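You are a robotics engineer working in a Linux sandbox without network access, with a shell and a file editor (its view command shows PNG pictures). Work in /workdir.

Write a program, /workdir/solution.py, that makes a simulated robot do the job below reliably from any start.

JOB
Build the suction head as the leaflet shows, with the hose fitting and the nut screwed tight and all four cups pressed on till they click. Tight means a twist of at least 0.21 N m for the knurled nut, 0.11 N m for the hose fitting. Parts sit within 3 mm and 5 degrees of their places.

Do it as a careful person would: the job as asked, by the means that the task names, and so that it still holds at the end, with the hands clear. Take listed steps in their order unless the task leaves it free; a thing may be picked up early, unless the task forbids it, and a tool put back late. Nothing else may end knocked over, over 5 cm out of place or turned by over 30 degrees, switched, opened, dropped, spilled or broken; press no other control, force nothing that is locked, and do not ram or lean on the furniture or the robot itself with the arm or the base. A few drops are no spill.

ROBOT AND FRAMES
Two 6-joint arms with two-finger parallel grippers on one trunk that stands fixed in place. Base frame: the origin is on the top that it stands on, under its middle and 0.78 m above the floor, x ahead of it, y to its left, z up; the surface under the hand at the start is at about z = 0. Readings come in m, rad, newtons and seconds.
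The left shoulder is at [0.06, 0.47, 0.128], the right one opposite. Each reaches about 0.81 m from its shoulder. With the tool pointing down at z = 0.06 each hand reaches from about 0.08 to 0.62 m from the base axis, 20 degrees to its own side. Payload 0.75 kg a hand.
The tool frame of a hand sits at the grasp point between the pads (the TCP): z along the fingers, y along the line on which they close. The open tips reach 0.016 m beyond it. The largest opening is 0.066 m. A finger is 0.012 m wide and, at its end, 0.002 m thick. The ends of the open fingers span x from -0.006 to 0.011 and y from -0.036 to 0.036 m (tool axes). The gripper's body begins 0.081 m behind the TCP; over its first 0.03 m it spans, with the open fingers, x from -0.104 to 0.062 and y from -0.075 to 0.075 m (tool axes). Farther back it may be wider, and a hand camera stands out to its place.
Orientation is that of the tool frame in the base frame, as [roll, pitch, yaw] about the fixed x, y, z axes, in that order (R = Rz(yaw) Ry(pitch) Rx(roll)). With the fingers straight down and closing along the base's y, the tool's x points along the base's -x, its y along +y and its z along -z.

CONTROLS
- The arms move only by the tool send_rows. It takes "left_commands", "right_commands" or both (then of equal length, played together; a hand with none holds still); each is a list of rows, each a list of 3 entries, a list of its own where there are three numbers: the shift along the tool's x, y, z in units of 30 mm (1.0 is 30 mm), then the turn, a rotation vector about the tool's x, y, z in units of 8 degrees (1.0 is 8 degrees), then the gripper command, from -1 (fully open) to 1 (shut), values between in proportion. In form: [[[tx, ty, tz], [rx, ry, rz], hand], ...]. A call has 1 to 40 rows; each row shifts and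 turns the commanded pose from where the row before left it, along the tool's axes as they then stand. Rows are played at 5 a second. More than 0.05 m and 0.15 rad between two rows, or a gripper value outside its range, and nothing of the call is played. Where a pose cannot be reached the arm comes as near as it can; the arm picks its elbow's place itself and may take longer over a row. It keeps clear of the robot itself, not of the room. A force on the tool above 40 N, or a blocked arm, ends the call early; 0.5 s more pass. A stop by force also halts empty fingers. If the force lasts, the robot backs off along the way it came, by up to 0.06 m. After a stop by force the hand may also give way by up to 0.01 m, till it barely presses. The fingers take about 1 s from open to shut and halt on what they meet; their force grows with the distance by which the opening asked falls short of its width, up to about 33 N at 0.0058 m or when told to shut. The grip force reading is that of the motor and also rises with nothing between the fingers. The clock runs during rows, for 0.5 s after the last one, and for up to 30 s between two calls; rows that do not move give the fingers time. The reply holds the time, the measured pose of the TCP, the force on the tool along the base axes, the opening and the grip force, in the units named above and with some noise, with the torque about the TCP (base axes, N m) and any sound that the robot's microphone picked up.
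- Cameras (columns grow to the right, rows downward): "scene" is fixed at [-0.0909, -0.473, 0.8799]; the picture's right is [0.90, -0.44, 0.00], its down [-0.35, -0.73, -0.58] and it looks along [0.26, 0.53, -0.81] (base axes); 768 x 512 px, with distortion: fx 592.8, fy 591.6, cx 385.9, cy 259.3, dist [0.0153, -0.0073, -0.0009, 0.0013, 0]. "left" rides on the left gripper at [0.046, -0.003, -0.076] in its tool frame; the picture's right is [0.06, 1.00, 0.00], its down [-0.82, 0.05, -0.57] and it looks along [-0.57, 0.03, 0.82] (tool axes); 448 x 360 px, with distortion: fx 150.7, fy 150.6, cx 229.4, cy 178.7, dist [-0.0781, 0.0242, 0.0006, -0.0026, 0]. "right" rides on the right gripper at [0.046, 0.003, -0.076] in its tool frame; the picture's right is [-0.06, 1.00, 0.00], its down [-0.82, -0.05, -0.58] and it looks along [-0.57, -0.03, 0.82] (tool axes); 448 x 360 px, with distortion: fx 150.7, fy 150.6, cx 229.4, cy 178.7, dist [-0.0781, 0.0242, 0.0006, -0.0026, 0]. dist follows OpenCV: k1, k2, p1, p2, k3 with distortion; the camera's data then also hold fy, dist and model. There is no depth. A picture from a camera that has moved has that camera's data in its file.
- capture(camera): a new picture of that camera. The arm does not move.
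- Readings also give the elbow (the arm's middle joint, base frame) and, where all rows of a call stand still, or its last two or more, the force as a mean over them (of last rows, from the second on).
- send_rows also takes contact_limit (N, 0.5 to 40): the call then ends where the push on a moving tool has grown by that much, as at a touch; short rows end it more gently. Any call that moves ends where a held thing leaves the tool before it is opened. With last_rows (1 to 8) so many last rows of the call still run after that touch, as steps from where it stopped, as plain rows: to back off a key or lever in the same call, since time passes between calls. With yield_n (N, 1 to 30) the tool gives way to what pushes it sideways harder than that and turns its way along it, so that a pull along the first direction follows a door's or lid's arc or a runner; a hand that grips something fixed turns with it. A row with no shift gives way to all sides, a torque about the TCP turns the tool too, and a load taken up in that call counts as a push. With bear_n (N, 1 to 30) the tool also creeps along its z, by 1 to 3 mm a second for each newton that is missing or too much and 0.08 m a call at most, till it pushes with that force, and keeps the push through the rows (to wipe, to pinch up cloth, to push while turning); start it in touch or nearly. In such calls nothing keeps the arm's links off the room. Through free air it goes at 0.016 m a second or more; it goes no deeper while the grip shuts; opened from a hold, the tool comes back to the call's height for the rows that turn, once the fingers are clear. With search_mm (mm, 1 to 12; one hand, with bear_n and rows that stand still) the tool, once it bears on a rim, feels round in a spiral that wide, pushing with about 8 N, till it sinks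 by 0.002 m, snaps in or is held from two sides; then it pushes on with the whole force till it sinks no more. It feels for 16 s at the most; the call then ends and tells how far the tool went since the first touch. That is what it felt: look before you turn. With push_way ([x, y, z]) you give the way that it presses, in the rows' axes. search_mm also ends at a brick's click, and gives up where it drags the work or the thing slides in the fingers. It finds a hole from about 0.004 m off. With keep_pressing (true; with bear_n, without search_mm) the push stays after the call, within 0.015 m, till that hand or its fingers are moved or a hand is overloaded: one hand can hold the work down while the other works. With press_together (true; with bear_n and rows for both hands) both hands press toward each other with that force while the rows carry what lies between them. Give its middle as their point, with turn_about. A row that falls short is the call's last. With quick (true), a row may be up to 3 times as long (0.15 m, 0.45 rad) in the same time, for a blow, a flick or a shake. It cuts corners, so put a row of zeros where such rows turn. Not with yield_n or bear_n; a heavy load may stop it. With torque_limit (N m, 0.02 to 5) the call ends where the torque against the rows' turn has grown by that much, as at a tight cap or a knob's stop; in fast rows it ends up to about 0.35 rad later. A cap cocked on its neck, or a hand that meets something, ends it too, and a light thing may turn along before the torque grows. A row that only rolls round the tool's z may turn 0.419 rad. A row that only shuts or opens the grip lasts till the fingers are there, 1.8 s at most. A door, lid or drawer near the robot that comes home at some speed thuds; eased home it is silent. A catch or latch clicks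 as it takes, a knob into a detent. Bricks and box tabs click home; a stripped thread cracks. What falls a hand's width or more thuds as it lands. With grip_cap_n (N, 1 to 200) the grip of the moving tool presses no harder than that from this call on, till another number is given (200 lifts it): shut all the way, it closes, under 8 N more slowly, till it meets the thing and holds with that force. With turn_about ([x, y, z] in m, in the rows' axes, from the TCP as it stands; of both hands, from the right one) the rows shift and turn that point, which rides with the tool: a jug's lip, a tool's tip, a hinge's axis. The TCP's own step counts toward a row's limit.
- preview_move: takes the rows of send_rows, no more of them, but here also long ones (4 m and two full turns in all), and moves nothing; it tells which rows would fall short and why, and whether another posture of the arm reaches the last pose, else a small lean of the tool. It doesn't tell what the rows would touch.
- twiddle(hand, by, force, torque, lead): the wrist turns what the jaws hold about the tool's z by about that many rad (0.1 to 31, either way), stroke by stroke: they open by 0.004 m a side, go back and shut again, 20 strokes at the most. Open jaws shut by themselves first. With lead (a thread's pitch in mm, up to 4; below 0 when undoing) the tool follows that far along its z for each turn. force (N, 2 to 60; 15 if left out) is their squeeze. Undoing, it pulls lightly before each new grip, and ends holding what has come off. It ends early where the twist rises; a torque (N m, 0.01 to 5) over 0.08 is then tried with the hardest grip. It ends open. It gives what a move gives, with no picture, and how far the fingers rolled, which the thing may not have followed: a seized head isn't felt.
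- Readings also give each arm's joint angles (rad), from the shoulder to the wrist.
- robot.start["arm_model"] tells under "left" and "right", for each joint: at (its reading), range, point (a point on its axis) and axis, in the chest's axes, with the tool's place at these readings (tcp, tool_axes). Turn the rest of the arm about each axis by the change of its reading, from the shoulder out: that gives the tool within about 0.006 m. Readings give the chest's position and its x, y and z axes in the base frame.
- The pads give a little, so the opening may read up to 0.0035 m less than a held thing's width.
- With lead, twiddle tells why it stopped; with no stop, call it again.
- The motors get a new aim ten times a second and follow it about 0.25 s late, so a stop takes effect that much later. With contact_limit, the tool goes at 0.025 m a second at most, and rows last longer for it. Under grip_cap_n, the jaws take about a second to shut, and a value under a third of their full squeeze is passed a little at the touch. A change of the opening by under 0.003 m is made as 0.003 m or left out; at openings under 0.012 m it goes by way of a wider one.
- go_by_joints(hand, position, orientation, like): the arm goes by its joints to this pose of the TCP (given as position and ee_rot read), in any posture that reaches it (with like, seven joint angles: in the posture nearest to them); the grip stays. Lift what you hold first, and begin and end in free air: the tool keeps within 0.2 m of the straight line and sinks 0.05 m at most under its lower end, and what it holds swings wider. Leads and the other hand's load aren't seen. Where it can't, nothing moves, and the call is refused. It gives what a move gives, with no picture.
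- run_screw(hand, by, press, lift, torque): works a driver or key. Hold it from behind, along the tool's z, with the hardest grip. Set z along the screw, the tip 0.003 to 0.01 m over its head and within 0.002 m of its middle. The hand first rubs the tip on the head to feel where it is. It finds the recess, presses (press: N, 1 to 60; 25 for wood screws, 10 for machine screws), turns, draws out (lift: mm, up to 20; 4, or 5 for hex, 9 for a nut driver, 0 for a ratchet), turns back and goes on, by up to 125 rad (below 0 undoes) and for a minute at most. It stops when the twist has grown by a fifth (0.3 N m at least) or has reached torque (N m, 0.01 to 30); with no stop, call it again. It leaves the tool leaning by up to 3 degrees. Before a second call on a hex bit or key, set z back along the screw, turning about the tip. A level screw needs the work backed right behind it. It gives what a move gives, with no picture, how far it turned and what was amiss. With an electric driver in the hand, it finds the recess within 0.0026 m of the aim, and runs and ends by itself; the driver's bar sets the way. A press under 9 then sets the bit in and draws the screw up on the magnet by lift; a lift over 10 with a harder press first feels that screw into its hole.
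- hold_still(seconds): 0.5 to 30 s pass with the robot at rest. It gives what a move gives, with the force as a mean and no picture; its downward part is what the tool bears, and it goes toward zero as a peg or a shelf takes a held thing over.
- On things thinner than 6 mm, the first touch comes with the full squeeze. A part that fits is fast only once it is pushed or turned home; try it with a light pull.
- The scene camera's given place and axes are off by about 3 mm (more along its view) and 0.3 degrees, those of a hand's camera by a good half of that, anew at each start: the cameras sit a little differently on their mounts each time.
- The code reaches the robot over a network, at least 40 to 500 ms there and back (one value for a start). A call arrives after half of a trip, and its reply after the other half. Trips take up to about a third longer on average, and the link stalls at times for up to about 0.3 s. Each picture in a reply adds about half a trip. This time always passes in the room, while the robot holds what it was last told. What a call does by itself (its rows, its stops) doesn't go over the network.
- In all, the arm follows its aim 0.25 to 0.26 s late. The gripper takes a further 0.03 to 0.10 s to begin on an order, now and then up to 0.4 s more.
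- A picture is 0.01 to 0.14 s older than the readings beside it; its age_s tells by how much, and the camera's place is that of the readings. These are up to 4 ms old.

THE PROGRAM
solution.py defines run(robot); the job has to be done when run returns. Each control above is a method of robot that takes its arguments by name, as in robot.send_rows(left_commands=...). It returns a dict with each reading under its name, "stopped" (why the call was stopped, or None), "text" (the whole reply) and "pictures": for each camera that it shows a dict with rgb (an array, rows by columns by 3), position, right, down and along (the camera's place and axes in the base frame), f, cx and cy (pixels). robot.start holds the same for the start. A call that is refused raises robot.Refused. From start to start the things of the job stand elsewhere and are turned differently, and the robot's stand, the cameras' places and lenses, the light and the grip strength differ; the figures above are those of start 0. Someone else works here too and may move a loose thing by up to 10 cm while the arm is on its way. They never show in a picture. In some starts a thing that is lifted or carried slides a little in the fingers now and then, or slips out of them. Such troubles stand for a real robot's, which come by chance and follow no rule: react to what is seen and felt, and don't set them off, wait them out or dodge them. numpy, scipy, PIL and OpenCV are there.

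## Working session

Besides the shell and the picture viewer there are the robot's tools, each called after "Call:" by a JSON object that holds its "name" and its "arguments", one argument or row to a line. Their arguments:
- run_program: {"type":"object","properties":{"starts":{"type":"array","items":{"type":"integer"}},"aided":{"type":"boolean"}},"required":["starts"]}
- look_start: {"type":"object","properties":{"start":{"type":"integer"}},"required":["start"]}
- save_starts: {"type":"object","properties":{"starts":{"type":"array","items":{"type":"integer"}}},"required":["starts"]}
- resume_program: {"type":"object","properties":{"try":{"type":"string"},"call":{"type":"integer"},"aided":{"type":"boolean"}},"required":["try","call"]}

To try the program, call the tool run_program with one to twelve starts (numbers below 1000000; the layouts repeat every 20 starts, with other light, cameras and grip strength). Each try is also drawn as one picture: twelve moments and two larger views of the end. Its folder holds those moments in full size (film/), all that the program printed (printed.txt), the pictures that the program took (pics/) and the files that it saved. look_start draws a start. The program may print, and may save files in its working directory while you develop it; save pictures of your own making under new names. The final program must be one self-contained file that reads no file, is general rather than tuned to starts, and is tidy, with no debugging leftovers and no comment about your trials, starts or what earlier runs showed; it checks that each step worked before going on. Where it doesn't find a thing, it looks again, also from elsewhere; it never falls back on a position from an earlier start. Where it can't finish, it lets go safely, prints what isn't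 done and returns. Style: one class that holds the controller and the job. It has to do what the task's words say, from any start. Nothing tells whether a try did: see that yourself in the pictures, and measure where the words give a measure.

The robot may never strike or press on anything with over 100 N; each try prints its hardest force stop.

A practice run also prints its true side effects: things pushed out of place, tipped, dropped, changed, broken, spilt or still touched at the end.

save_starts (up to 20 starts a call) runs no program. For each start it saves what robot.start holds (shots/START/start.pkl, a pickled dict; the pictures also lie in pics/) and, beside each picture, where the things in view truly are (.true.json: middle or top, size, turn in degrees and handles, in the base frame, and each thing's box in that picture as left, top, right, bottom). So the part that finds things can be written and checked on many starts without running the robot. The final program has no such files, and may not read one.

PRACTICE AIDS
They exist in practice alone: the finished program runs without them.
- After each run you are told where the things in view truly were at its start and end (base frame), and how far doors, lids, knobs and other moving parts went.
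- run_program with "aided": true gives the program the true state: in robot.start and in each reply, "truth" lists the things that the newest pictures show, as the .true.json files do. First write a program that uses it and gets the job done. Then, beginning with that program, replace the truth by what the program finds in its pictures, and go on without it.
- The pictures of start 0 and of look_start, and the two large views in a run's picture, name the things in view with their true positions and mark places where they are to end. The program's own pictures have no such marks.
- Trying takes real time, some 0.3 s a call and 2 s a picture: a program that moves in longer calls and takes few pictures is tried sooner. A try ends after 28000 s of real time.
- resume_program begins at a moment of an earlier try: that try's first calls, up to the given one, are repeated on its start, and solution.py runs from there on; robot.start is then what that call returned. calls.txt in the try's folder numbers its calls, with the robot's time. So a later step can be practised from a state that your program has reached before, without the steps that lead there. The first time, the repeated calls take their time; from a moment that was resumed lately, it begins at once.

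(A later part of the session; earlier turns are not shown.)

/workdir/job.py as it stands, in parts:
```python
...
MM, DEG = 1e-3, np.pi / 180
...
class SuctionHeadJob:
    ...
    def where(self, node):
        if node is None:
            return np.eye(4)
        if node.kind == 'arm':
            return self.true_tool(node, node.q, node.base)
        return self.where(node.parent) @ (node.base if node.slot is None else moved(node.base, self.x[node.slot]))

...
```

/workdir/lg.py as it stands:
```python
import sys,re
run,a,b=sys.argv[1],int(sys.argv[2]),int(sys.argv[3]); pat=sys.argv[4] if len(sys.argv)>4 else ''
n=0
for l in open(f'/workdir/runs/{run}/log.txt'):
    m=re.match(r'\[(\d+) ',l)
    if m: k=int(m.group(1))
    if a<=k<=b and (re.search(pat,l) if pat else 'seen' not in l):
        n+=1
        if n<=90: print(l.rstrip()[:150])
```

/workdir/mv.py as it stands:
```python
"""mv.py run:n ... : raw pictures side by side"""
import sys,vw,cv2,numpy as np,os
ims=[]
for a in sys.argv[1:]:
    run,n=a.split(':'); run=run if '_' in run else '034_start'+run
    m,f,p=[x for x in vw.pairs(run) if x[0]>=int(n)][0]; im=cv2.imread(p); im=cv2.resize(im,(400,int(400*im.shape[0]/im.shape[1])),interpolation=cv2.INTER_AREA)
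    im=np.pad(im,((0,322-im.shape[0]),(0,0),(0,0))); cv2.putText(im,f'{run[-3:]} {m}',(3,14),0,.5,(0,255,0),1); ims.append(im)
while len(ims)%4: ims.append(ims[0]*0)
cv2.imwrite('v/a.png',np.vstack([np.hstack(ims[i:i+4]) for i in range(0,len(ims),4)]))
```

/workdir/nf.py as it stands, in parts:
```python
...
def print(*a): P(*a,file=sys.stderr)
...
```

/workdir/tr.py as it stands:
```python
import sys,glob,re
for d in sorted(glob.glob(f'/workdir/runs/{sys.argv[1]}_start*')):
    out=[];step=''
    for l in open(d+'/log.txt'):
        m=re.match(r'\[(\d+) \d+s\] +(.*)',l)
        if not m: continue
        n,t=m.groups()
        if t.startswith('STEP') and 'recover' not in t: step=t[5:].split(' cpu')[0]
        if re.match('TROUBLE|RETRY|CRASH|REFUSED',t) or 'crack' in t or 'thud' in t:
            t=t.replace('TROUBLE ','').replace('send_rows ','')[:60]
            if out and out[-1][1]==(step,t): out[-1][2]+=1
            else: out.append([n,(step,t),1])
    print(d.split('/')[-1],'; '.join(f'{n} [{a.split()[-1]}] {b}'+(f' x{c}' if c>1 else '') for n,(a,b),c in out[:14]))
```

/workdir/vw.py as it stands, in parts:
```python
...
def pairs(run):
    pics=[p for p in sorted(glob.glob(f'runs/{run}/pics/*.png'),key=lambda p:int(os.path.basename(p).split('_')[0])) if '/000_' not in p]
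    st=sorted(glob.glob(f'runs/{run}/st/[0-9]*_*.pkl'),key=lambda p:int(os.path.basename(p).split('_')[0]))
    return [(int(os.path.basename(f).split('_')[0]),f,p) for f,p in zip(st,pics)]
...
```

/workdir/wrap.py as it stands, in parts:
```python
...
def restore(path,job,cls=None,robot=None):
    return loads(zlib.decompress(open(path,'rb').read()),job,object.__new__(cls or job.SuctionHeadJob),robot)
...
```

Call:
{"name": "run_program", "arguments": {
  "starts": [123,172,174,175,184,205,207,209,211,214,216,217]
}}

```text
start 123: the program ran to its end; ended at 1931 s after 882 calls; force stops 0; side effects: none; picture: runs/043_start123/film.png
truly, at the start (base frame, m): manifold block middle [0.232, -0.013, 0.037], turned -90.0 degrees; fibre gasket middle [0.367, 0.157, 0.016], turned -90.0 degrees; clamp plate middle [0.367, -0.093, 0.018], turned -90.0 degrees; cup stem middle [0.305, 0.164, 0.034], turned -84.0 degrees; cup stem middle [0.153, 0.15, 0.028], turned 13.0 degrees; cup stem middle [0.299, 0.354, 0.034], turned 119.0 degrees; cup stem middle [0.249, 0.349, 0.034], turned -97.0 degrees; bellows cup middle [0.185, -0.294, 0.019], turned 39.0 degrees; bellows cup middle [0.383, -0.295, 0.019], turned 39.0 degrees; bellows cup middle [0.286, -0.181, 0.019], turned -112.0 degrees; bellows cup middle [0.3, -0.105, 0.019], turned -33.0 degrees; knurled nut middle [0.169, 0.096, 0.016], turned 79.0 degrees; hose fitting middle [0.358, -0.227, 0.017], turned 145.0 degrees; suction kit board middle [0.292, 0.032, 0.012], turned -90.0 degrees; suction head leaflet middle [0.525, 0.225, 0.133], turned -90.0 degrees; letter m middle [0.511, -0.038, 0.03], turned -98.0 degrees
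truly, at the end (base frame, m): manifold block middle [0.232, -0.014, 0.037], turned -91.0 degrees; fibre gasket middle [0.232, 0.001, 0.039], turned -91.0 degrees; clamp plate middle [0.233, 0.0, 0.05], turned -91.0 degrees; cup stem middle [0.232, -0.043, 0.053], turned -132.0 degrees; cup stem middle [0.231, -0.083, 0.053], turned -97.0 degrees; cup stem middle [0.233, 0.085, 0.053], turned 115.0 degrees; cup stem middle [0.233, 0.045, 0.053], turned -137.0 degrees; bellows cup middle [0.232, -0.043, 0.084], turned 57.0 degrees; bellows cup middle [0.231, -0.083, 0.084], turned 82.0 degrees; bellows cup middle [0.233, 0.045, 0.084], turned -93.0 degrees; bellows cup middle [0.233, 0.085, 0.084], turned 20.0 degrees; knurled nut middle [0.232, 0.001, 0.064], turned 162.0 degrees; hose fitting middle [0.231, -0.121, 0.047], turned -24.0 degrees; suction head leaflet middle [0.525, 0.225, 0.133], turned -90.0 degrees; letter w middle [0.609, -0.384, 0.072], turned -101.0 degrees; letter a middle [0.59, -0.314, 0.072], turned -11.0 degrees
The suction head is built.

start 172: the program ran to its end; ended at 1566 s after 849 calls; force stops 0; side effects: none; picture: runs/043_start172/film.png
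truly, at the start (base frame, m): manifold block middle [0.236, -0.173, 0.035], turned -13.0 degrees; fibre gasket middle [0.417, 0.057, 0.016], turned -90.0 degrees; clamp plate middle [0.417, -0.193, 0.018], turned -90.0 degrees; cup stem middle [0.226, 0.103, 0.034], turned -30.0 degrees; cup stem middle [0.362, 0.071, 0.034], turned 30.0 degrees; cup stem middle [0.414, 0.27, 0.028], turned -152.0 degrees; cup stem middle [0.309, 0.074, 0.034], turned -132.0 degrees; bellows cup middle [0.271, -0.294, 0.019], turned -55.0 degrees; bellows cup middle [0.224, -0.363, 0.019], turned -38.0 degrees; bellows cup middle [0.344, -0.298, 0.019], turned -172.0 degrees; bellows cup middle [0.495, -0.374, 0.013], turned 91.0 degrees; knurled nut middle [0.399, 0.217, 0.016], turned -34.0 degrees; hose fitting middle [0.36, -0.394, 0.017], turned -24.0 degrees; suction kit board middle [0.342, -0.068, 0.012], turned -90.0 degrees; letter r middle [0.641, -0.354, 0.072], turned -101.0 degrees; letter a middle [0.64, -0.414, 0.072], turned -11.0 degrees
truly, at the end (base frame, m): manifold block middle [0.244, -0.096, 0.037], turned -91.0 degrees; fibre gasket middle [0.244, -0.081, 0.039], turned -91.0 degrees; clamp plate middle [0.244, -0.081, 0.05], turned 88.0 degrees; cup stem middle [0.245, -0.037, 0.053], turned -35.0 degrees; cup stem middle [0.243, -0.165, 0.053], turned 32.0 degrees; cup stem middle [0.246, 0.003, 0.053], turned 146.0 degrees; cup stem middle [0.244, -0.124, 0.053], turned -125.0 degrees; bellows cup middle [0.246, 0.003, 0.084], turned -71.0 degrees; bellows cup middle [0.244, -0.124, 0.084], turned -53.0 degrees; bellows cup middle [0.245, -0.037, 0.084], turned 83.0 degrees; bellows cup middle [0.243, -0.165, 0.084], turned 171.0 degrees; knurled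 nut middle [0.244, -0.081, 0.064], turned -74.0 degrees; hose fitting middle [0.242, -0.203, 0.047], turned -42.0 degrees; letter a middle [0.64, -0.414, 0.072], turned -11.0 degrees; letter w middle [0.659, -0.484, 0.072], turned -101.0 degrees; letter r middle [0.641, -0.354, 0.072], turned -101.0 degrees
The suction head is built.

start 174: the program ran to its end; ended at 1541 s after 832 calls; force stops 0; side effects: none; picture: runs/043_start174/film.png
truly, at the start (base frame, m): manifold block middle [0.192, -0.04, 0.035], turned -170.0 degrees; fibre gasket middle [0.356, 0.061, 0.016], turned -90.0 degrees; clamp plate middle [0.357, -0.189, 0.018], turned -90.0 degrees; cup stem middle [0.226, 0.306, 0.008], turned 17.0 degrees; cup stem middle [0.173, -0.146, 0.034], turned -95.0 degrees; cup stem middle [0.364, 0.236, 0.034], turned 116.0 degrees; cup stem middle [0.298, 0.14, 0.034], turned 95.0 degrees; bellows cup middle [0.227, -0.384, 0.019], turned -20.0 degrees; bellows cup middle [0.239, -0.205, 0.019], turned -72.0 degrees; bellows cup middle [0.206, -0.303, 0.019], turned -136.0 degrees; bellows cup middle [0.431, -0.258, 0.012], turned 80.0 degrees; knurled nut middle [0.258, 0.095, 0.016], turned 56.0 degrees; hose fitting middle [0.369, -0.361, 0.017], turned -138.0 degrees; suction head leaflet middle [0.525, 0.125, 0.133], turned -90.0 degrees; letter m middle [0.511, -0.138, 0.03], turned -98.0 degrees; suction kit board middle [0.282, -0.064, 0.012], turned -90.0 degrees
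truly, at the end (base frame, m): manifold block middle [0.26, -0.062, 0.037], turned -91.0 degrees; fibre gasket middle [0.261, -0.047, 0.039], turned -91.0 degrees; clamp plate middle [0.26, -0.047, 0.05], turned -91.0 degrees; cup stem middle [0.262, 0.037, 0.053], turned 37.0 degrees; cup stem middle [0.259, -0.13, 0.053], turned -102.0 degrees; cup stem middle [0.262, -0.003, 0.053], turned 122.0 degrees; cup stem middle [0.259, -0.091, 0.053], turned 77.0 degrees; bellows cup middle [0.259, -0.13, 0.084], turned 75.0 degrees; bellows cup middle [0.262, 0.037, 0.084], turned -77.0 degrees; bellows cup middle [0.259, -0.091, 0.084], turned -157.0 degrees; bellows cup middle [0.261, -0.003, 0.084], turned 132.0 degrees; knurled nut middle [0.26, -0.047, 0.064], turned 37.0 degrees; hose fitting middle [0.258, -0.169, 0.047], turned 29.0 degrees; letter a middle [0.59, -0.414, 0.072], turned -11.0 degrees; letter w middle [0.609, -0.484, 0.072], turned -101.0 degrees; letter r middle [0.591, -0.354, 0.072], turned -101.0 degrees
The suction head is built.

start 175: the program ran to its end; ended at 1871 s after 1005 calls; force stops 0; side effects: none; picture: runs/043_start175/film.png
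truly, at the start (base frame, m): manifold block middle [0.251, -0.071, 0.037], turned 88.0 degrees; fibre gasket middle [0.417, 0.107, 0.016], turned -90.0 degrees; clamp plate middle [0.417, -0.143, 0.018], turned -90.0 degrees; cup stem middle [0.443, 0.277, 0.034], turned 94.0 degrees; cup stem middle [0.227, 0.296, 0.034], turned 72.0 degrees; cup stem middle [0.353, -0.028, 0.034], turned -63.0 degrees; cup stem middle [0.371, 0.085, 0.034], turned 95.0 degrees; bellows cup middle [0.353, -0.372, 0.012], turned 169.0 degrees; bellows cup middle [0.356, -0.094, 0.019], turned -2.0 degrees; bellows cup middle [0.355, -0.227, 0.019], turned 149.0 degrees; bellows cup middle [0.396, -0.366, 0.012], turned 4.0 degrees; knurled nut middle [0.342, 0.214, 0.016], turned 5.0 degrees; hose fitting middle [0.433, -0.288, 0.017], turned -112.0 degrees; suction kit board middle [0.342, -0.018, 0.012], turned -90.0 degrees; suction head leaflet middle [0.575, 0.175, 0.133], turned -90.0 degrees; letter m middle [0.561, -0.088, 0.03], turned -98.0 degrees
truly, at the end (base frame, m): manifold block middle [0.251, -0.076, 0.037], turned 88.0 degrees; fibre gasket middle [0.25, -0.091, 0.039], turned -92.0 degrees; clamp plate middle [0.25, -0.09, 0.05], turned -92.0 degrees; cup stem middle [0.252, -0.047, 0.053], turned 108.0 degrees; cup stem middle [0.253, -0.007, 0.053], turned 47.0 degrees; cup stem middle [0.248, -0.175, 0.053], turned -62.0 degrees; cup stem middle [0.249, -0.135, 0.053], turned 58.0 degrees; bellows cup middle [0.248, -0.175, 0.084], turned 134.0 degrees; bellows cup middle [0.253, -0.007, 0.084], turned 113.0 degrees; bellows cup middle [0.252, -0.047, 0.084], turned -127.0 degrees; bellows cup middle [0.249, -0.135, 0.084], turned 35.0 degrees;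 knurled nut middle [0.251, -0.091, 0.064], turned -129.0 degrees; hose fitting middle [0.254, 0.031, 0.047], turned -141.0 degrees; letter a middle [0.64, -0.364, 0.072], turned -11.0 degrees; letter w middle [0.659, -0.434, 0.072], turned -101.0 degrees; letter r middle [0.641, -0.304, 0.072], turned -101.0 degrees
The suction head is built.

start 184: the program ran to its end; ended at 1749 s after 977 calls; force stops 0; side effects: none; picture: runs/043_start184/film.png
truly, at the start (base frame, m): manifold block middle [0.232, -0.063, 0.037], turned -90.0 degrees; fibre gasket middle [0.367, 0.107, 0.016], turned -90.0 degrees; clamp plate middle [0.367, -0.143, 0.018], turned -90.0 degrees; cup stem middle [0.205, 0.35, 0.008], turned -5.0 degrees; cup stem middle [0.244, 0.113, 0.034], turned 69.0 degrees; cup stem middle [0.309, 0.038, 0.034], turned 94.0 degrees; cup stem middle [0.122, 0.171, 0.008], turned 46.0 degrees; bellows cup middle [0.358, -0.317, 0.019], turned 175.0 degrees; bellows cup middle [0.216, -0.319, 0.019], turned -179.0 degrees; bellows cup middle [0.288, -0.251, 0.019], turned -122.0 degrees; bellows cup middle [0.304, -0.045, 0.019], turned -6.0 degrees; knurled nut middle [0.165, 0.035, 0.016], turned -160.0 degrees; hose fitting middle [0.39, -0.277, 0.017], turned 97.0 degrees; suction head leaflet middle [0.525, 0.175, 0.133], turned -90.0 degrees; suction kit board middle [0.292, -0.018, 0.012], turned -90.0 degrees; letter m middle [0.511, -0.088, 0.03], turned -98.0 degrees
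truly, at the end (base frame, m): manifold block middle [0.231, -0.064, 0.037], turned -90.0 degrees; fibre gasket middle [0.231, -0.049, 0.039], turned -90.0 degrees; clamp plate middle [0.231, -0.05, 0.05], turned 90.0 degrees; cup stem middle [0.231, 0.034, 0.053], turned 128.0 degrees; cup stem middle [0.23, -0.093, 0.053], turned 84.0 degrees; cup stem middle [0.23, -0.133, 0.053], turned 90.0 degrees; cup stem middle [0.231, -0.005, 0.053], turned -173.0 degrees; bellows cup middle [0.23, -0.093, 0.084], turned -137.0 degrees; bellows cup middle [0.23, -0.133, 0.084], turned -157.0 degrees; bellows cup middle [0.23, -0.005, 0.084], turned -69.0 degrees; bellows cup middle [0.231, 0.034, 0.084], turned 70.0 degrees; knurled nut middle [0.231, -0.049, 0.064], turned -118.0 degrees; hose fitting middle [0.23, -0.171, 0.047], turned -30.0 degrees; letter a middle [0.59, -0.364, 0.072], turned -11.0 degrees; letter w middle [0.609, -0.434, 0.072], turned -101.0 degrees; letter r middle [0.591, -0.304, 0.072], turned -101.0 degrees
The suction head is built.

start 205: the program ran to its end; ended at 1516 s after 880 calls; force stops 2, the hardest at 40 N; side effects: none; picture: runs/043_start205/film.png
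truly, at the start (base frame, m): manifold block middle [0.217, -0.044, 0.035], turned 19.0 degrees; fibre gasket middle [0.41, 0.044, 0.016], turned -90.0 degrees; clamp plate middle [0.411, -0.206, 0.018], turned -90.0 degrees; cup stem middle [0.224, 0.159, 0.034], turned 96.0 degrees; cup stem middle [0.222, 0.059, 0.034], turned -114.0 degrees; cup stem middle [0.431, 0.18, 0.034], turned -67.0 degrees; cup stem middle [0.357, 0.207, 0.034], turned 146.0 degrees; bellows cup middle [0.354, -0.293, 0.019], turned 135.0 degrees; bellows cup middle [0.3, -0.223, 0.019], turned 150.0 degrees; bellows cup middle [0.399, -0.367, 0.019], turned 12.0 degrees; bellows cup middle [0.233, -0.228, 0.019], turned 10.0 degrees; knurled nut middle [0.324, 0.125, 0.016], turned 33.0 degrees; hose fitting middle [0.447, -0.395, 0.017], turned -86.0 degrees; suction kit board middle [0.335, -0.082, 0.012], turned -90.0 degrees; suction head leaflet middle [0.575, 0.125, 0.133], turned -90.0 degrees; letter m middle [0.561, -0.138, 0.03], turned -98.0 degrees
truly, at the end (base frame, m): manifold block middle [0.317, -0.026, 0.037], turned -90.0 degrees; fibre gasket middle [0.316, -0.011, 0.039], turned -90.0 degrees; clamp plate middle [0.317, -0.011, 0.05], turned -90.0 degrees; cup stem middle [0.317, -0.055, 0.053], turned 105.0 degrees; cup stem middle [0.316, -0.095, 0.053], turned -169.0 degrees; cup stem middle [0.316, 0.033, 0.053], turned -11.0 degrees; cup stem middle [0.316, 0.073, 0.053], turned 151.0 degrees; bellows cup middle [0.317, -0.055, 0.084], turned 164.0 degrees; bellows cup middle [0.316, 0.073, 0.084], turned -152.0 degrees; bellows cup middle [0.316, -0.095, 0.084], turned 52.0 degrees; bellows cup middle [0.316, 0.033, 0.084], turned 10.0 degrees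; knurled nut middle [0.316, -0.011, 0.064], turned 51.0 degrees; hose fitting middle [0.317, -0.133, 0.047], turned 79.0 degrees; letter a middle [0.64, -0.414, 0.072], turned -11.0 degrees; letter w middle [0.659, -0.484, 0.072], turned -101.0 degrees; letter r middle [0.641, -0.354, 0.072], turned -101.0 degrees
The suction head is built.

start 207: the program ran to its end; ended at 2370 s after 1094 calls; force stops 0; side effects: none; picture: runs/043_start207/film.png
truly, at the start (base frame, m): manifold block middle [0.169, 0.014, 0.035], turned 117.0 degrees; fibre gasket middle [0.367, 0.107, 0.016], turned -90.0 degrees; clamp plate middle [0.367, -0.143, 0.018], turned -90.0 degrees; cup stem middle [0.296, 0.058, 0.034], turned 176.0 degrees; cup stem middle [0.296, -0.106, 0.034], turned -39.0 degrees; cup stem middle [0.373, 0.267, 0.034], turned -41.0 degrees; cup stem middle [0.278, 0.163, 0.034], turned 143.0 degrees; bellows cup middle [0.183, -0.284, 0.019], turned -14.0 degrees; bellows cup middle [0.448, -0.332, 0.012], turned 68.0 degrees; bellows cup middle [0.234, -0.22, 0.019], turned -95.0 degrees; bellows cup middle [0.294, -0.031, 0.019], turned -147.0 degrees; knurled nut middle [0.298, 0.221, 0.016], turned -84.0 degrees; hose fitting middle [0.244, -0.149, 0.017], turned -59.0 degrees; suction head leaflet middle [0.525, 0.175, 0.133], turned -90.0 degrees; suction kit board middle [0.292, -0.018, 0.012], turned -90.0 degrees; letter m middle [0.511, -0.088, 0.03], turned -98.0 degrees
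truly, at the end (base frame, m): manifold block middle [0.212, -0.027, 0.037], turned 90.0 degrees; fibre gasket middle [0.212, -0.042, 0.039], turned -90.0 degrees; clamp plate middle [0.212, -0.042, 0.05], turned -90.0 degrees; cup stem middle [0.212, -0.086, 0.053], turned -106.0 degrees; cup stem middle [0.212, -0.126, 0.053], turned -11.0 degrees; cup stem middle [0.211, 0.042, 0.053], turned -37.0 degrees; cup stem middle [0.212, 0.002, 0.053], turned 122.0 degrees; bellows cup middle [0.212, -0.086, 0.084], turned 28.0 degrees; bellows cup middle [0.212, -0.126, 0.084], turned -173.0 degrees; bellows cup middle [0.212, 0.002, 0.084], turned -86.0 degrees; bellows cup middle [0.211, 0.042, 0.084], turned -150.0 degrees; knurled nut middle [0.212, -0.042, 0.064], turned 178.0 degrees; hose fitting middle [0.211, 0.08, 0.047], turned 142.0 degrees; letter a middle [0.59, -0.364, 0.072], turned -11.0 degrees; letter w middle [0.609, -0.434, 0.072], turned -101.0 degrees; suction head leaflet middle [0.525, 0.175, 0.133], turned -90.0 degrees
The suction head is built.

start 209: the program ran to its end; ended at 3239 s after 1850 calls; force stops 2, the hardest at 40 N; side effects: none; picture: runs/043_start209/film.png
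truly, at the start (base frame, m): manifold block middle [0.212, -0.016, 0.035], turned 162.0 degrees; fibre gasket middle [0.417, 0.107, 0.016], turned -90.0 degrees; clamp plate middle [0.417, -0.143, 0.018], turned -90.0 degrees; cup stem middle [0.34, 0.135, 0.034], turned 163.0 degrees; cup stem middle [0.171, 0.261, 0.008], turned 46.0 degrees; cup stem middle [0.42, 0.31, 0.034], turned -47.0 degrees; cup stem middle [0.23, -0.145, 0.034], turned 171.0 degrees; bellows cup middle [0.296, -0.165, 0.019], turned -175.0 degrees; bellows cup middle [0.466, -0.334, 0.019], turned 91.0 degrees; bellows cup middle [0.26, -0.326, 0.019], turned 34.0 degrees; bellows cup middle [0.315, -0.239, 0.019], turned -72.0 degrees; knurled nut middle [0.413, 0.242, 0.016], turned -35.0 degrees; hose fitting middle [0.363, -0.149, 0.017], turned 43.0 degrees; suction kit board middle [0.342, -0.018, 0.012], turned -90.0 degrees; letter r middle [0.641, -0.304, 0.072], turned -101.0 degrees; letter a middle [0.64, -0.364, 0.072], turned -11.0 degrees
truly, at the end (base frame, m): manifold block middle [0.298, -0.039, 0.037], turned -90.0 degrees; fibre gasket middle [0.298, -0.023, 0.039], turned -90.0 degrees; clamp plate middle [0.298, -0.023, 0.05], turned 89.0 degrees; cup stem middle [0.298, 0.02, 0.053], turned 11.0 degrees; cup stem middle [0.299, 0.061, 0.053], turned -7.0 degrees; cup stem middle [0.297, -0.107, 0.053], turned 42.0 degrees; bellows cup middle [0.299, 0.061, 0.084], turned -156.0 degrees; bellows cup middle [0.297, -0.107, 0.084], turned -159.0 degrees; bellows cup middle [0.297, -0.067, 0.084], turned 14.0 degrees; bellows cup middle [0.298, 0.02, 0.084], turned -142.0 degrees; knurled nut middle [0.298, -0.024, 0.064], turned -51.0 degrees; hose fitting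 middle [0.297, -0.146, 0.047], turned -31.0 degrees; letter a middle [0.64, -0.364, 0.072], turned -11.0 degrees; letter w middle [0.659, -0.434, 0.072], turned -101.0 degrees; letter r middle [0.641, -0.304, 0.072], turned -101.0 degrees
The suction head is built.

start 211: the program ran to its end; ended at 1647 s after 889 calls; force stops 0; side effects: none; picture: runs/043_start211/film.png
truly, at the start (base frame, m): manifold block middle [0.232, -0.013, 0.037], turned -90.0 degrees; fibre gasket middle [0.367, 0.157, 0.016], turned -90.0 degrees; clamp plate middle [0.367, -0.093, 0.018], turned -90.0 degrees; cup stem middle [0.227, 0.369, 0.028], turned 160.0 degrees; cup stem middle [0.304, 0.058, 0.034], turned -88.0 degrees; cup stem middle [0.122, 0.109, 0.008], turned -89.0 degrees; cup stem middle [0.174, 0.023, 0.034], turned 67.0 degrees; bellows cup middle [0.311, -0.119, 0.019], turned 63.0 degrees; bellows cup middle [0.431, -0.163, 0.013], turned -168.0 degrees; bellows cup middle [0.309, -0.192, 0.019], turned -144.0 degrees; bellows cup middle [0.391, -0.307, 0.013], turned -23.0 degrees; knurled nut middle [0.357, 0.322, 0.016], turned 25.0 degrees; hose fitting middle [0.21, -0.272, 0.017], turned -140.0 degrees; suction kit board middle [0.292, 0.032, 0.012], turned -90.0 degrees; suction head leaflet middle [0.525, 0.225, 0.133], turned -90.0 degrees; letter m middle [0.511, -0.038, 0.03], turned -98.0 degrees
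truly, at the end (base frame, m): manifold block middle [0.234, -0.016, 0.037], turned -90.0 degrees; fibre gasket middle [0.234, -0.001, 0.039], turned -90.0 degrees; clamp plate middle [0.235, -0.002, 0.05], turned -90.0 degrees; cup stem middle [0.234, 0.083, 0.053], turned 124.0 degrees; cup stem middle [0.234, -0.045, 0.053], turned 77.0 degrees; cup stem middle [0.234, 0.043, 0.053], turned 104.0 degrees; cup stem middle [0.234, -0.085, 0.053], turned 56.0 degrees; bellows cup middle [0.234, 0.083, 0.084], turned 76.0 degrees; bellows cup middle [0.234, 0.043, 0.084], turned -150.0 degrees; bellows cup middle [0.234, -0.045, 0.084], turned -125.0 degrees; bellows cup middle [0.234, -0.085, 0.084], turned 19.0 degrees; knurled nut middle [0.234, -0.001, 0.064], turned -98.0 degrees; hose fitting middle [0.234, -0.123, 0.047], turned -30.0 degrees; suction head leaflet middle [0.525, 0.225, 0.133], turned -90.0 degrees; letter w middle [0.609, -0.384, 0.072], turned -101.0 degrees; letter a middle [0.59, -0.314, 0.072], turned -11.0 degrees
The suction head is built.

start 214: the program ran to its end; ended at 1905 s after 1118 calls; force stops 0; side effects: none; picture: runs/043_start214/film.png
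truly, at the start (base frame, m): manifold block middle [0.192, -0.04, 0.035], turned -170.0 degrees; fibre gasket middle [0.356, 0.061, 0.016], turned -90.0 degrees; clamp plate middle [0.357, -0.189, 0.018], turned -90.0 degrees; cup stem middle [0.226, 0.306, 0.008], turned 17.0 degrees; cup stem middle [0.173, -0.146, 0.034], turned -95.0 degrees; cup stem middle [0.364, 0.236, 0.034], turned 116.0 degrees; cup stem middle [0.298, 0.14, 0.034], turned 95.0 degrees; bellows cup middle [0.227, -0.384, 0.019], turned -20.0 degrees; bellows cup middle [0.239, -0.205, 0.019], turned -72.0 degrees; bellows cup middle [0.206, -0.303, 0.019], turned -136.0 degrees; bellows cup middle [0.431, -0.258, 0.012], turned 80.0 degrees; knurled nut middle [0.258, 0.096, 0.016], turned 56.0 degrees; hose fitting middle [0.369, -0.361, 0.017], turned -138.0 degrees; suction kit board middle [0.282, -0.064, 0.012], turned -90.0 degrees; suction head leaflet middle [0.525, 0.125, 0.133], turned -90.0 degrees; letter r middle [0.591, -0.354, 0.072], turned -101.0 degrees
truly, at the end (base frame, m): manifold block middle [0.262, -0.026, 0.037], turned -90.0 degrees; fibre gasket middle [0.262, -0.011, 0.039], turned -90.0 degrees; clamp plate middle [0.263, -0.01, 0.05], turned -90.0 degrees; cup stem middle [0.263, 0.074, 0.053], turned -5.0 degrees; cup stem middle [0.263, -0.094, 0.053], turned -105.0 degrees; cup stem middle [0.263, 0.034, 0.053], turned 92.0 degrees; bellows cup middle [0.262, -0.094, 0.084], turned 11.0 degrees; bellows cup middle [0.263, 0.074, 0.084], turned -35.0 degrees; bellows cup middle [0.263, -0.054, 0.084], turned -138.0 degrees; bellows cup middle [0.263, 0.034, 0.084], turned -21.0 degrees; knurled nut middle [0.262, -0.011, 0.064], turned -14.0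 degrees; hose fitting middle [0.262, -0.133, 0.047], turned -29.0 degrees; letter a middle [0.59, -0.414, 0.072], turned -11.0 degrees; letter r middle [0.591, -0.354, 0.072], turned -101.0 degrees; letter box middle [0.616, -0.433, 0.047], turned -102.0 degrees; capital letter s middle [0.642, -0.368, 0.072], turned -105.0 degrees
The suction head is built.

start 216: the program ran to its end; ended at 3327 s after 1564 calls; force stops 0; side effects: none; picture: runs/043_start216/film.png
truly, at the start (base frame, m): manifold block middle [0.282, -0.113, 0.037], turned -90.0 degrees; fibre gasket middle [0.417, 0.057, 0.016], turned -90.0 degrees; clamp plate middle [0.417, -0.193, 0.018], turned -90.0 degrees; cup stem middle [0.229, 0.203, 0.034], turned -113.0 degrees; cup stem middle [0.351, -0.094, 0.034], turned 82.0 degrees; cup stem middle [0.348, 0.082, 0.034], turned 82.0 degrees; cup stem middle [0.348, 0.247, 0.034], turned 45.0 degrees; bellows cup middle [0.485, -0.404, 0.012], turned 108.0 degrees; bellows cup middle [0.353, -0.316, 0.019], turned 174.0 degrees; bellows cup middle [0.347, -0.232, 0.019], turned 176.0 degrees; bellows cup middle [0.416, -0.351, 0.019], turned 24.0 degrees; knurled nut middle [0.28, 0.247, 0.016], turned 27.0 degrees; hose fitting middle [0.485, -0.283, 0.011], turned -31.0 degrees; suction kit board middle [0.342, -0.068, 0.012], turned -90.0 degrees; suction head leaflet middle [0.575, 0.125, 0.133], turned -90.0 degrees; letter m middle [0.561, -0.138, 0.03], turned -98.0 degrees
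truly, at the end (base frame, m): manifold block middle [0.282, -0.113, 0.037], turned -90.0 degrees; fibre gasket middle [0.282, -0.098, 0.04], turned -91.0 degrees; clamp plate middle [0.236, -0.099, 0.025], turned -90.0 degrees; cup stem middle [0.282, -0.055, 0.053], turned -126.0 degrees; cup stem middle [0.281, -0.183, 0.053], turned 78.0 degrees; cup stem middle [0.282, -0.142, 0.053], turned 116.0 degrees; cup stem middle [0.282, -0.015, 0.053], turned 11.0 degrees; bellows cup middle [0.485, -0.404, 0.012], turned 108.0 degrees; bellows cup middle [0.353, -0.316, 0.019], turned 174.0 degrees; bellows cup middle [0.347, -0.232, 0.019], turned 176.0 degrees; bellows cup middle [0.416, -0.351, 0.019], turned 24.0 degrees; knurled nut middle [0.28, 0.247, 0.016], turned 27.0 degrees; hose fitting middle [0.281, -0.22, 0.047], turned -41.0 degrees; suction kit board middle [0.342, -0.068, 0.012], turned -90.0 degrees; letter m middle [0.561, -0.138, 0.03], turned -98.0 degrees; suction head leaflet middle [0.575, 0.125, 0.133], turned -90.0 degrees
CRASH

start 217: the program ran to its end; ended at 1895 s after 968 calls; force stops 1, the hardest at 40 N; side effects: none; picture: runs/043_start217/film.png
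truly, at the start (base frame, m): manifold block middle [0.232, -0.063, 0.037], turned -90.0 degrees; fibre gasket middle [0.367, 0.107, 0.016], turned -90.0 degrees; clamp plate middle [0.367, -0.143, 0.018], turned -90.0 degrees; cup stem middle [0.258, 0.093, 0.034], turned 98.0 degrees; cup stem middle [0.317, -0.049, 0.034], turned 120.0 degrees; cup stem middle [0.314, -0.149, 0.034], turned 156.0 degrees; cup stem middle [0.318, 0.031, 0.034], turned 135.0 degrees; bellows cup middle [0.269, -0.262, 0.019], turned -157.0 degrees; bellows cup middle [0.406, -0.29, 0.019], turned -151.0 degrees; bellows cup middle [0.431, -0.22, 0.013], turned 50.0 degrees; bellows cup middle [0.166, -0.162, 0.019], turned 58.0 degrees; knurled nut middle [0.315, 0.307, 0.016], turned -170.0 degrees; hose fitting middle [0.239, -0.347, 0.017], turned -127.0 degrees; suction kit board middle [0.292, -0.018, 0.012], turned -90.0 degrees; suction head leaflet middle [0.525, 0.175, 0.133], turned -90.0 degrees; letter m middle [0.511, -0.088, 0.03], turned -98.0 degrees
truly, at the end (base frame, m): manifold block middle [0.231, -0.065, 0.037], turned -91.0 degrees; fibre gasket middle [0.231, -0.051, 0.039], turned -91.0 degrees; clamp plate middle [0.231, -0.051, 0.05], turned -91.0 degrees; cup stem middle [0.233, 0.033, 0.053], turned 87.0 degrees; cup stem middle [0.23, -0.094, 0.053], turned 129.0 degrees; cup stem middle [0.23, -0.134, 0.053], turned 165.0 degrees; cup stem middle [0.232, -0.006, 0.053], turned 98.0 degrees; bellows cup middle [0.23, -0.094, 0.084], turned -130.0 degrees; bellows cup middle [0.23, -0.134, 0.084], turned -111.0 degrees; bellows cup middle [0.232, -0.006, 0.084], turned 67.0 degrees; bellows cup middle [0.233, 0.033, 0.084], turned 28.0 degrees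; knurled nut middle [0.231, -0.05, 0.064], turned 130.0 degrees; hose fitting middle [0.23, -0.172, 0.047], turned 150.0 degrees; letter a middle [0.59, -0.364, 0.072], turned -11.0 degrees; letter w middle [0.609, -0.434, 0.072], turned -101.0 degrees; letter r middle [0.591, -0.304, 0.072], turned -101.0 degrees
The suction head is built.
```

```bash
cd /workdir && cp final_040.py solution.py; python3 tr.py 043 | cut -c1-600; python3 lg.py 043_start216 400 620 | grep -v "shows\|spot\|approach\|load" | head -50
```

```text
043_start123 146 [gasket] the gasket was dropped on purpose; 311 [stems] the stem was dropped on purpose; 524 [plate] the plate was dropped on purpose
043_start172 355 [plate]  {'heard': 'thud'}; 356 [plate] the plate was dropped on purpose; 427 [plate] RETRY plate 5.52; 428 [plate] the plate slipped out of the fingers; 482 [nut] the nut was dropped on purpose
043_start174 210 [stems] the stem was dropped on purpose; 389 [plate] the plate was dropped on purpose
043_start175 146 [gasket] the gasket was dropped on purpose; 222 [gasket] the gasket is not in the fingers; 460 [plate] the plate was dropped on purpose; 558 [nut] the nut was dropped on purpose; 699 [nut] the nut is not in the fingers
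043_start184 144 [gasket] the gasket slipped out of the fingers; 397 [plate] the plate was dropped on purpose; 518 [nut] the nut was dropped on purpose
043_start205 178 [gasket] the gasket was dropped on purpose; 229 [gasket] the gasket slipped out of the fingers; 473 [plate] the plate was dropped on purpose; 564 [nut] the nut was dropped on purpose
043_start207 202 [gasket] the gasket was dropped on purpose; 331 [gasket] the gasket cannot be brought to its place; 420 [stems] the stem was dropped on purpose; 466 [stems] the left hand met something; 642 [plate] the plate was dropped on purpose
043_start209 264 [ready] the block has no good place; 410 [gasket] the gasket was dropped on purpose; 612 [gasket] the gasket cannot be brought to its place; 693 [gasket] the left hand met something; 806 [gasket] the gasket cannot be brought to its place x4; 1186 [ready] the cup was dropped on purpose; 1442 [plate] the plate was dropped on purpose
043_start211 175 [gasket] the gasket was dropped on purpose; 469 [plate] the plate was dropped on purpose; 589 [nut]  {'heard': 'thud'}; 590 [nut] the nut was dropped on purpose
043_start214 52 [ready]  {'heard': 'thud'}; 53 [ready] the nut was dropped on purpose; 420 [plate] the plate was dropped on purpose; 482 [plate] the plate is not in the fingers; 518 [plate] the plate is not where it was; 659 [plate] the plate cannot be brought to its place; 694 [plate] the plate is not where it was
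043_start216 210 [stems] the stem was dropped on purpose; 367 [plate] the plate was dropped on purpose; 569 [plate] the plate was not found; 657 [plate] the plate is not where it was; 859 [plate] the plate was not found; 1003 [plate] the plate is not where it was; 1036 [plate] the plate cannot be brought to its place; 1238 [plate] the plate was not found; 1299 [plate] the plate is not where it was; 1496 [plate] the plate was not found; 1528 [plate] the plate is not where it was x2; 1564 [plate] CRASH Traceback (most recent call last):
043_start217 147 [gasket] the gasket was dropped on purpose; 375 [plate] the plate was dropped on purpose; 481 [nut] the nut was dropped on purpose; 543 [nut] a place cannot be looked at x2
[401 831s] STEP lay on the clamp plate cpu 77
[405 839s]    refit plate 118.0 0.45
[407 845s] seek plate scene 0.36 [239.  -88.   42.1]
[409 850s] seek plate left 0.44 [229.4 -71.7  37.8]
[411 853s] seek plate left 0.32 [236.1 -84.6  -4.4]
[413 857s] seek plate left 0.5 [236.4 -97.1  22.1]
[415 861s] seek plate left 0.44 [236.2 -98.1  21.2]
[417 866s] seek plate left 0.49 [237.9 -89.7   4. ]
[420 873s] seek plate right 0.58 [ 229.2 -116.4   39.1]
[422 876s] seek plate right 0.31 [ 240.5 -108.8   27. ]
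[424 880s] seek plate right 0.42 [237.2 -97.3  16.2]
[426 884s] seek plate right 0.31 [ 238.  -141.    15.1]
[428 889s] seek plate right 0.38 [ 241.  -110.6   26.7]
[433 902s]    refit plate 151.0 0.14
[435 908s] seek plate scene 0.44 [218.7 -76.8   1.3]
[437 912s] seek plate left 0.0 [235.8 162.1   4.8]
[439 916s] seek plate left 0.0 [237.2 162.3  12.7]
[441 919s] seek plate left 0.43 [ 236.8 -106.8   11. ]
[443 923s] seek plate left 0.48 [234.8 -90.   29.6]
[445 928s] seek plate left 0.5 [249.8 -55.9  23.9]
[448 936s] seek plate right 0.19 [573.9 -51.4  18.3]
[450 939s] seek plate right 0.34 [ 244.7 -116.     5.5]
[452 942s] seek plate right 0.3 [238.4 -98.9  22. ]
[454 946s] seek plate right 0.33 [238.1 -97.4  17.7]
[456 952s] seek plate right 0.4 [ 251.6 -128.8   28.9]
[461 966s]    refit plate 152.0 0.19
[463 973s] seek plate scene 0.41 [218.1 -77.    1.9]
[465 978s] seek plate left 0.79 [230.2 -69.5  41.3]
[489 1023s]    refit plate 191.0 0.28
[491 1030s] seek plate scene 0.4 [237.  -90.7  -1.6]
[493 1034s] seek plate left 0.25 [229.7 -65.4  38.2]
[495 1038s] seek plate left 0.24 [237.7 -87.7   4.1]
[497 1042s] seek plate left 0.47 [236.6 -97.9  19.6]
[499 1046s] seek plate left 0.3 [230.1 -92.8  37.4]
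[501 1051s] seek plate left 0.41 [244.1 -99.9   1.4]
[504 1058s] seek plate right 0.4 [ 235.  -107.6   27.9]
[506 1061s] seek plate right 0.32 [ 243.9 -112.9    0.3]
[508 1065s] seek plate right 0.46 [237.4 -96.5  17.9]
[510 1069s] seek plate right 0.28 [238.  -97.5  17. ]
[512 1074s] seek plate right 0.4 [ 244.7 -111.7    7.1]
[517 1087s]    refit plate 113.0 0.41
[519 1093s] seek plate scene 0.3 [239.  -87.9  42.2]
[521 1098s] seek plate left 0.25 [ 586.6 -178.9   15.9]
[523 1101s] seek plate left 0.28 [243.5 -85.5   1.4]
[525 1105s] seek plate left 0.3 [239.2 -90.2  30.6]
[527 1109s] seek plate left 0.35 [235.8 -97.5  19.8]
[529 1114s] seek plate left 0.42 [247.3 -69.5  14.5]
[532 1122s] seek plate right 0.0 [570.8 -59.5  18.5]
[534 1125s] seek plate right 0.35 [ 247.8 -139.    26.2]
[536 1129s] seek plate right 0.29 [245.1 -97.6  20.5]
```

```bash
cd /workdir && python3 mv.py 043_start216:403 043_start216:405 043_start216:407 043_start216:413 043_start209:606 043_start209:610 043_start207:329 043_start214:657; python3 lg.py 043_start209 30 270 | grep -v "shows\|spot\|approach\|load\|seek" | head -50
```

```text
[33 76s] block at [227.  -21.7  36.1] [-0.9  0.1]
[33 76s] move block right 3.12 0.00011459665254114654 [307.6   4.9  38. ]
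[43 92s]    shut 55.8
[43 92s] take block gap 0.0558 centred by 1.18
[45 95s] route 85 -5.1
[46 98s]    send_rows stopped in row 5 (right hand): the force on the tool passed its limit at 40 N (the readings are from after the stop)
[47 98s] route 85 -5.68
[48 101s]    send_rows stopped in row 5 (right hand): the force on the tool passed its limit at 40 N (the readings are from after the stop)
[49 102s] route 85 -6.16
[57 124s] line up block
[66 140s] block at [307.1   5.5  36.7] [1.7 0.4]
[66 140s] move block right 3.17 0.00011459665254114654 [307.3   4.9  37.9]
[77 162s]    shut 55.8
[77 162s] take block gap 0.0558 centred by 0.31
[86 174s] line up block
[93 187s] route 5 -0.74
[95 190s] block at [307.2   5.3  37.4] [1.8 0.5]
[95 190s] move block right 3.17 0.00011459665254114654 [307.2   4.9  37.9]
[106 212s]    shut 55.8
[106 212s] take block gap 0.0558 centred by 0.48
[115 224s] line up block
[124 240s] block at [307.9   6.2  37.5] [1.7 0.5]
[124 240s] move block right 3.17 0.00011459665254114654 [307.3   4.9  37.9]
[135 261s]    shut 55.8
[135 261s] take block gap 0.0558 centred by 0.48
[144 273s] line up block
[151 286s] route 5 -0.46
[153 289s] block at [308.5   6.   37.5] [1.7 0.6]
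[153 289s] move block right 3.17 0.00011459665254114654 [307.4   5.   37.9]
[164 311s]    shut 55.8
[164 311s] take block gap 0.0558 centred by 0.48
[173 323s] line up block
[180 336s] route 5 -0.09051085665085293
[182 340s] block at [306.5   5.4  37.6] [1.9 0.5]
[182 340s] move block right 3.17 0.00011459665254114654 [307.4   5.   37.9]
[193 361s]    shut 56.1
[193 361s] take block gap 0.0561 centred by 0.46
[202 373s] line up block
[209 387s] route 5 -0.27
[211 390s] block at [308.    4.7  37.2] [1.4 0.5]
[211 390s] move block right 3.17 0.00011459665254114654 [307.5   5.   37.9]
[222 411s]    shut 55.8
[222 411s] take block gap 0.0558 centred by 0.66
```

View /workdir/v/a.png

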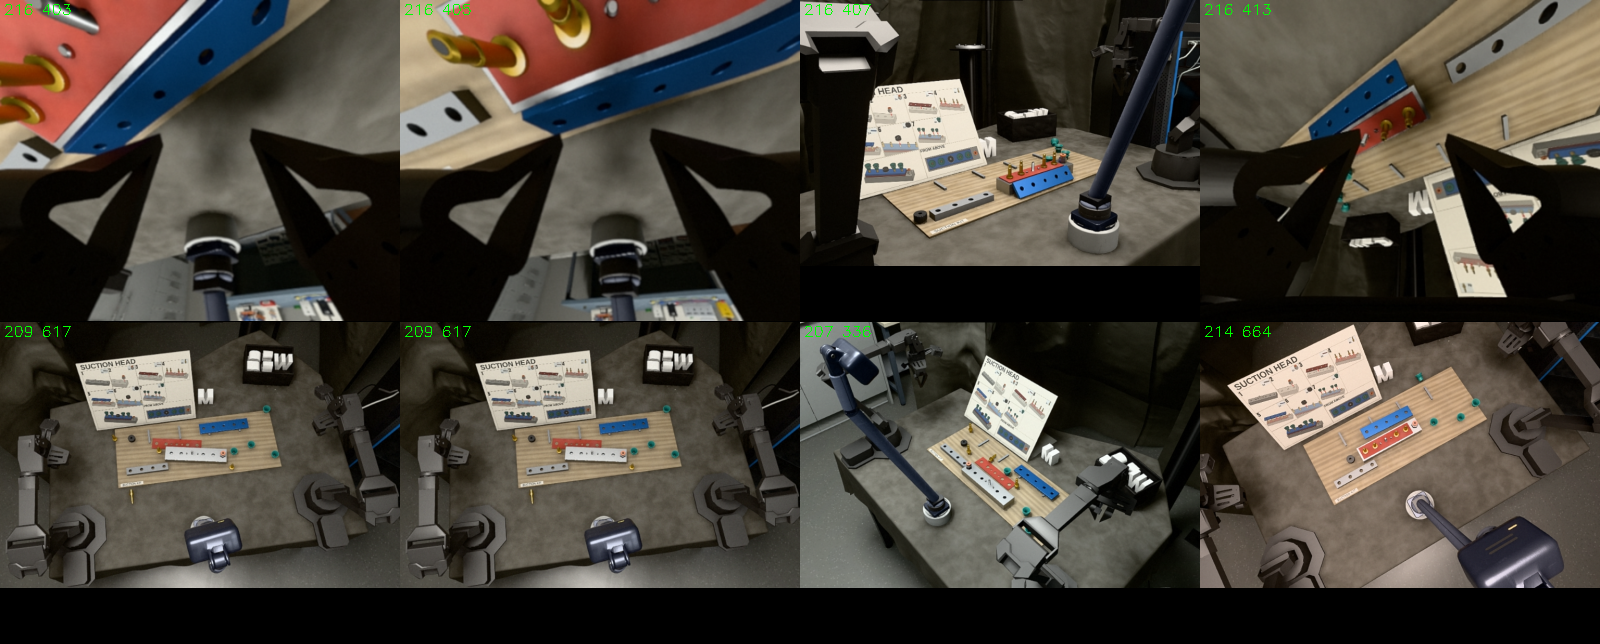

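```bash
cd /workdir && python3 lg.py 043_start209 58 66 seen; python3 lg.py 043_start209 230 330 'block at|move|TROUBLE|STEP'; python3 mv.py 043_start209:64 043_start209:66 043_start209:75 043_start209:268; python3 - <<'E'
import sys; sys.path.insert(0,'/workdir')
import vw,wrap,job,numpy as np
from job import *
for n in (33,55,64,66,70,95,300):
    f=[x for x in vw.pairs('043_start209') if x[0]>=n][0]; J=wrap.restore(f[1],job); B=J.where(J.block); W=J.where(J.board)
    print(f[0],B[:3,3]*1000,B[:2,2]/DEG,np.degrees(np.arctan2(B[1,0],B[0,0])),'board',W[:3,3]*1000,W[:2,2]/DEG,'sig',np.sqrt(np.diag(J.P)[J.block.slot])[:3]/DEG)
E
```

```text
[64 137s]    seen board 36:0.75 block 198:0.82 gasket 83:0.99 plate 28:0.15
[66 140s]    seen board 74:0.55 block 154:0.85 gasket 59:1.00 plate 126:0.18
[240 440s] block at [306.6   4.5  37.4] [1.6 0.5]
[240 440s] move block right 3.17 0.00011459665254114654 [307.5   5.   37.9]
[264 480s] TROUBLE the block has no good place
[265 481s] STEP recover cpu 57
[293 522s] STEP lay the block ready cpu 62
[297 529s] block at [306.9   3.5  37.2] [0.7 0.6]
[298 530s] STEP put in the hose fitting cpu 63
[303 539s] move fitting right 1.27 60.0 [ 358.  -184.3    5.9]
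33 [225.91 -22.03  36.44] [-0.9   0.16] 161.68945183046299 board [342.13 -19.61  -0.02] [-0.06 -0.03] sig [0.28 0.19 0.13]
55 [306.83   1.84  43.4 ] [0.01 0.38] -100.00910275149474 board [342.36 -19.67  -0.02] [-0.08 -0.03] sig [0.41 1.5  0.31]
64 [307.65   5.55  38.48] [ 0.1  -0.15] -99.95511702334356 board [342.36 -19.61  -0.02] [-0.08 -0.03] sig [1.16 1.19 1.5 ]
66 [307.02   5.53  36.8 ] [1.43 0.32] -100.29487660580791 board [342.27 -19.57  -0.02] [-0.09 -0.03] sig [0.14 0.37 0.11]
72 [307.05   5.62  37.12] [1.83 0.34] -100.27856393836561 board [342.11 -19.44  -0.02] [-0.1  -0.03] sig [0.09 0.24 0.06]
95 [307.     5.58  37.15] [1.25 0.39] -100.03793742440742 board [342.07 -19.22  -0.02] [-0.11 -0.03] sig [0.14 0.35 0.11]
301 [306.86   3.55  37.2 ] [0.7  0.63] -99.89770425401139 board [342.69 -19.48  -0.04] [-0.25 -0.04] sig [0.09 0.21 0.08]
```

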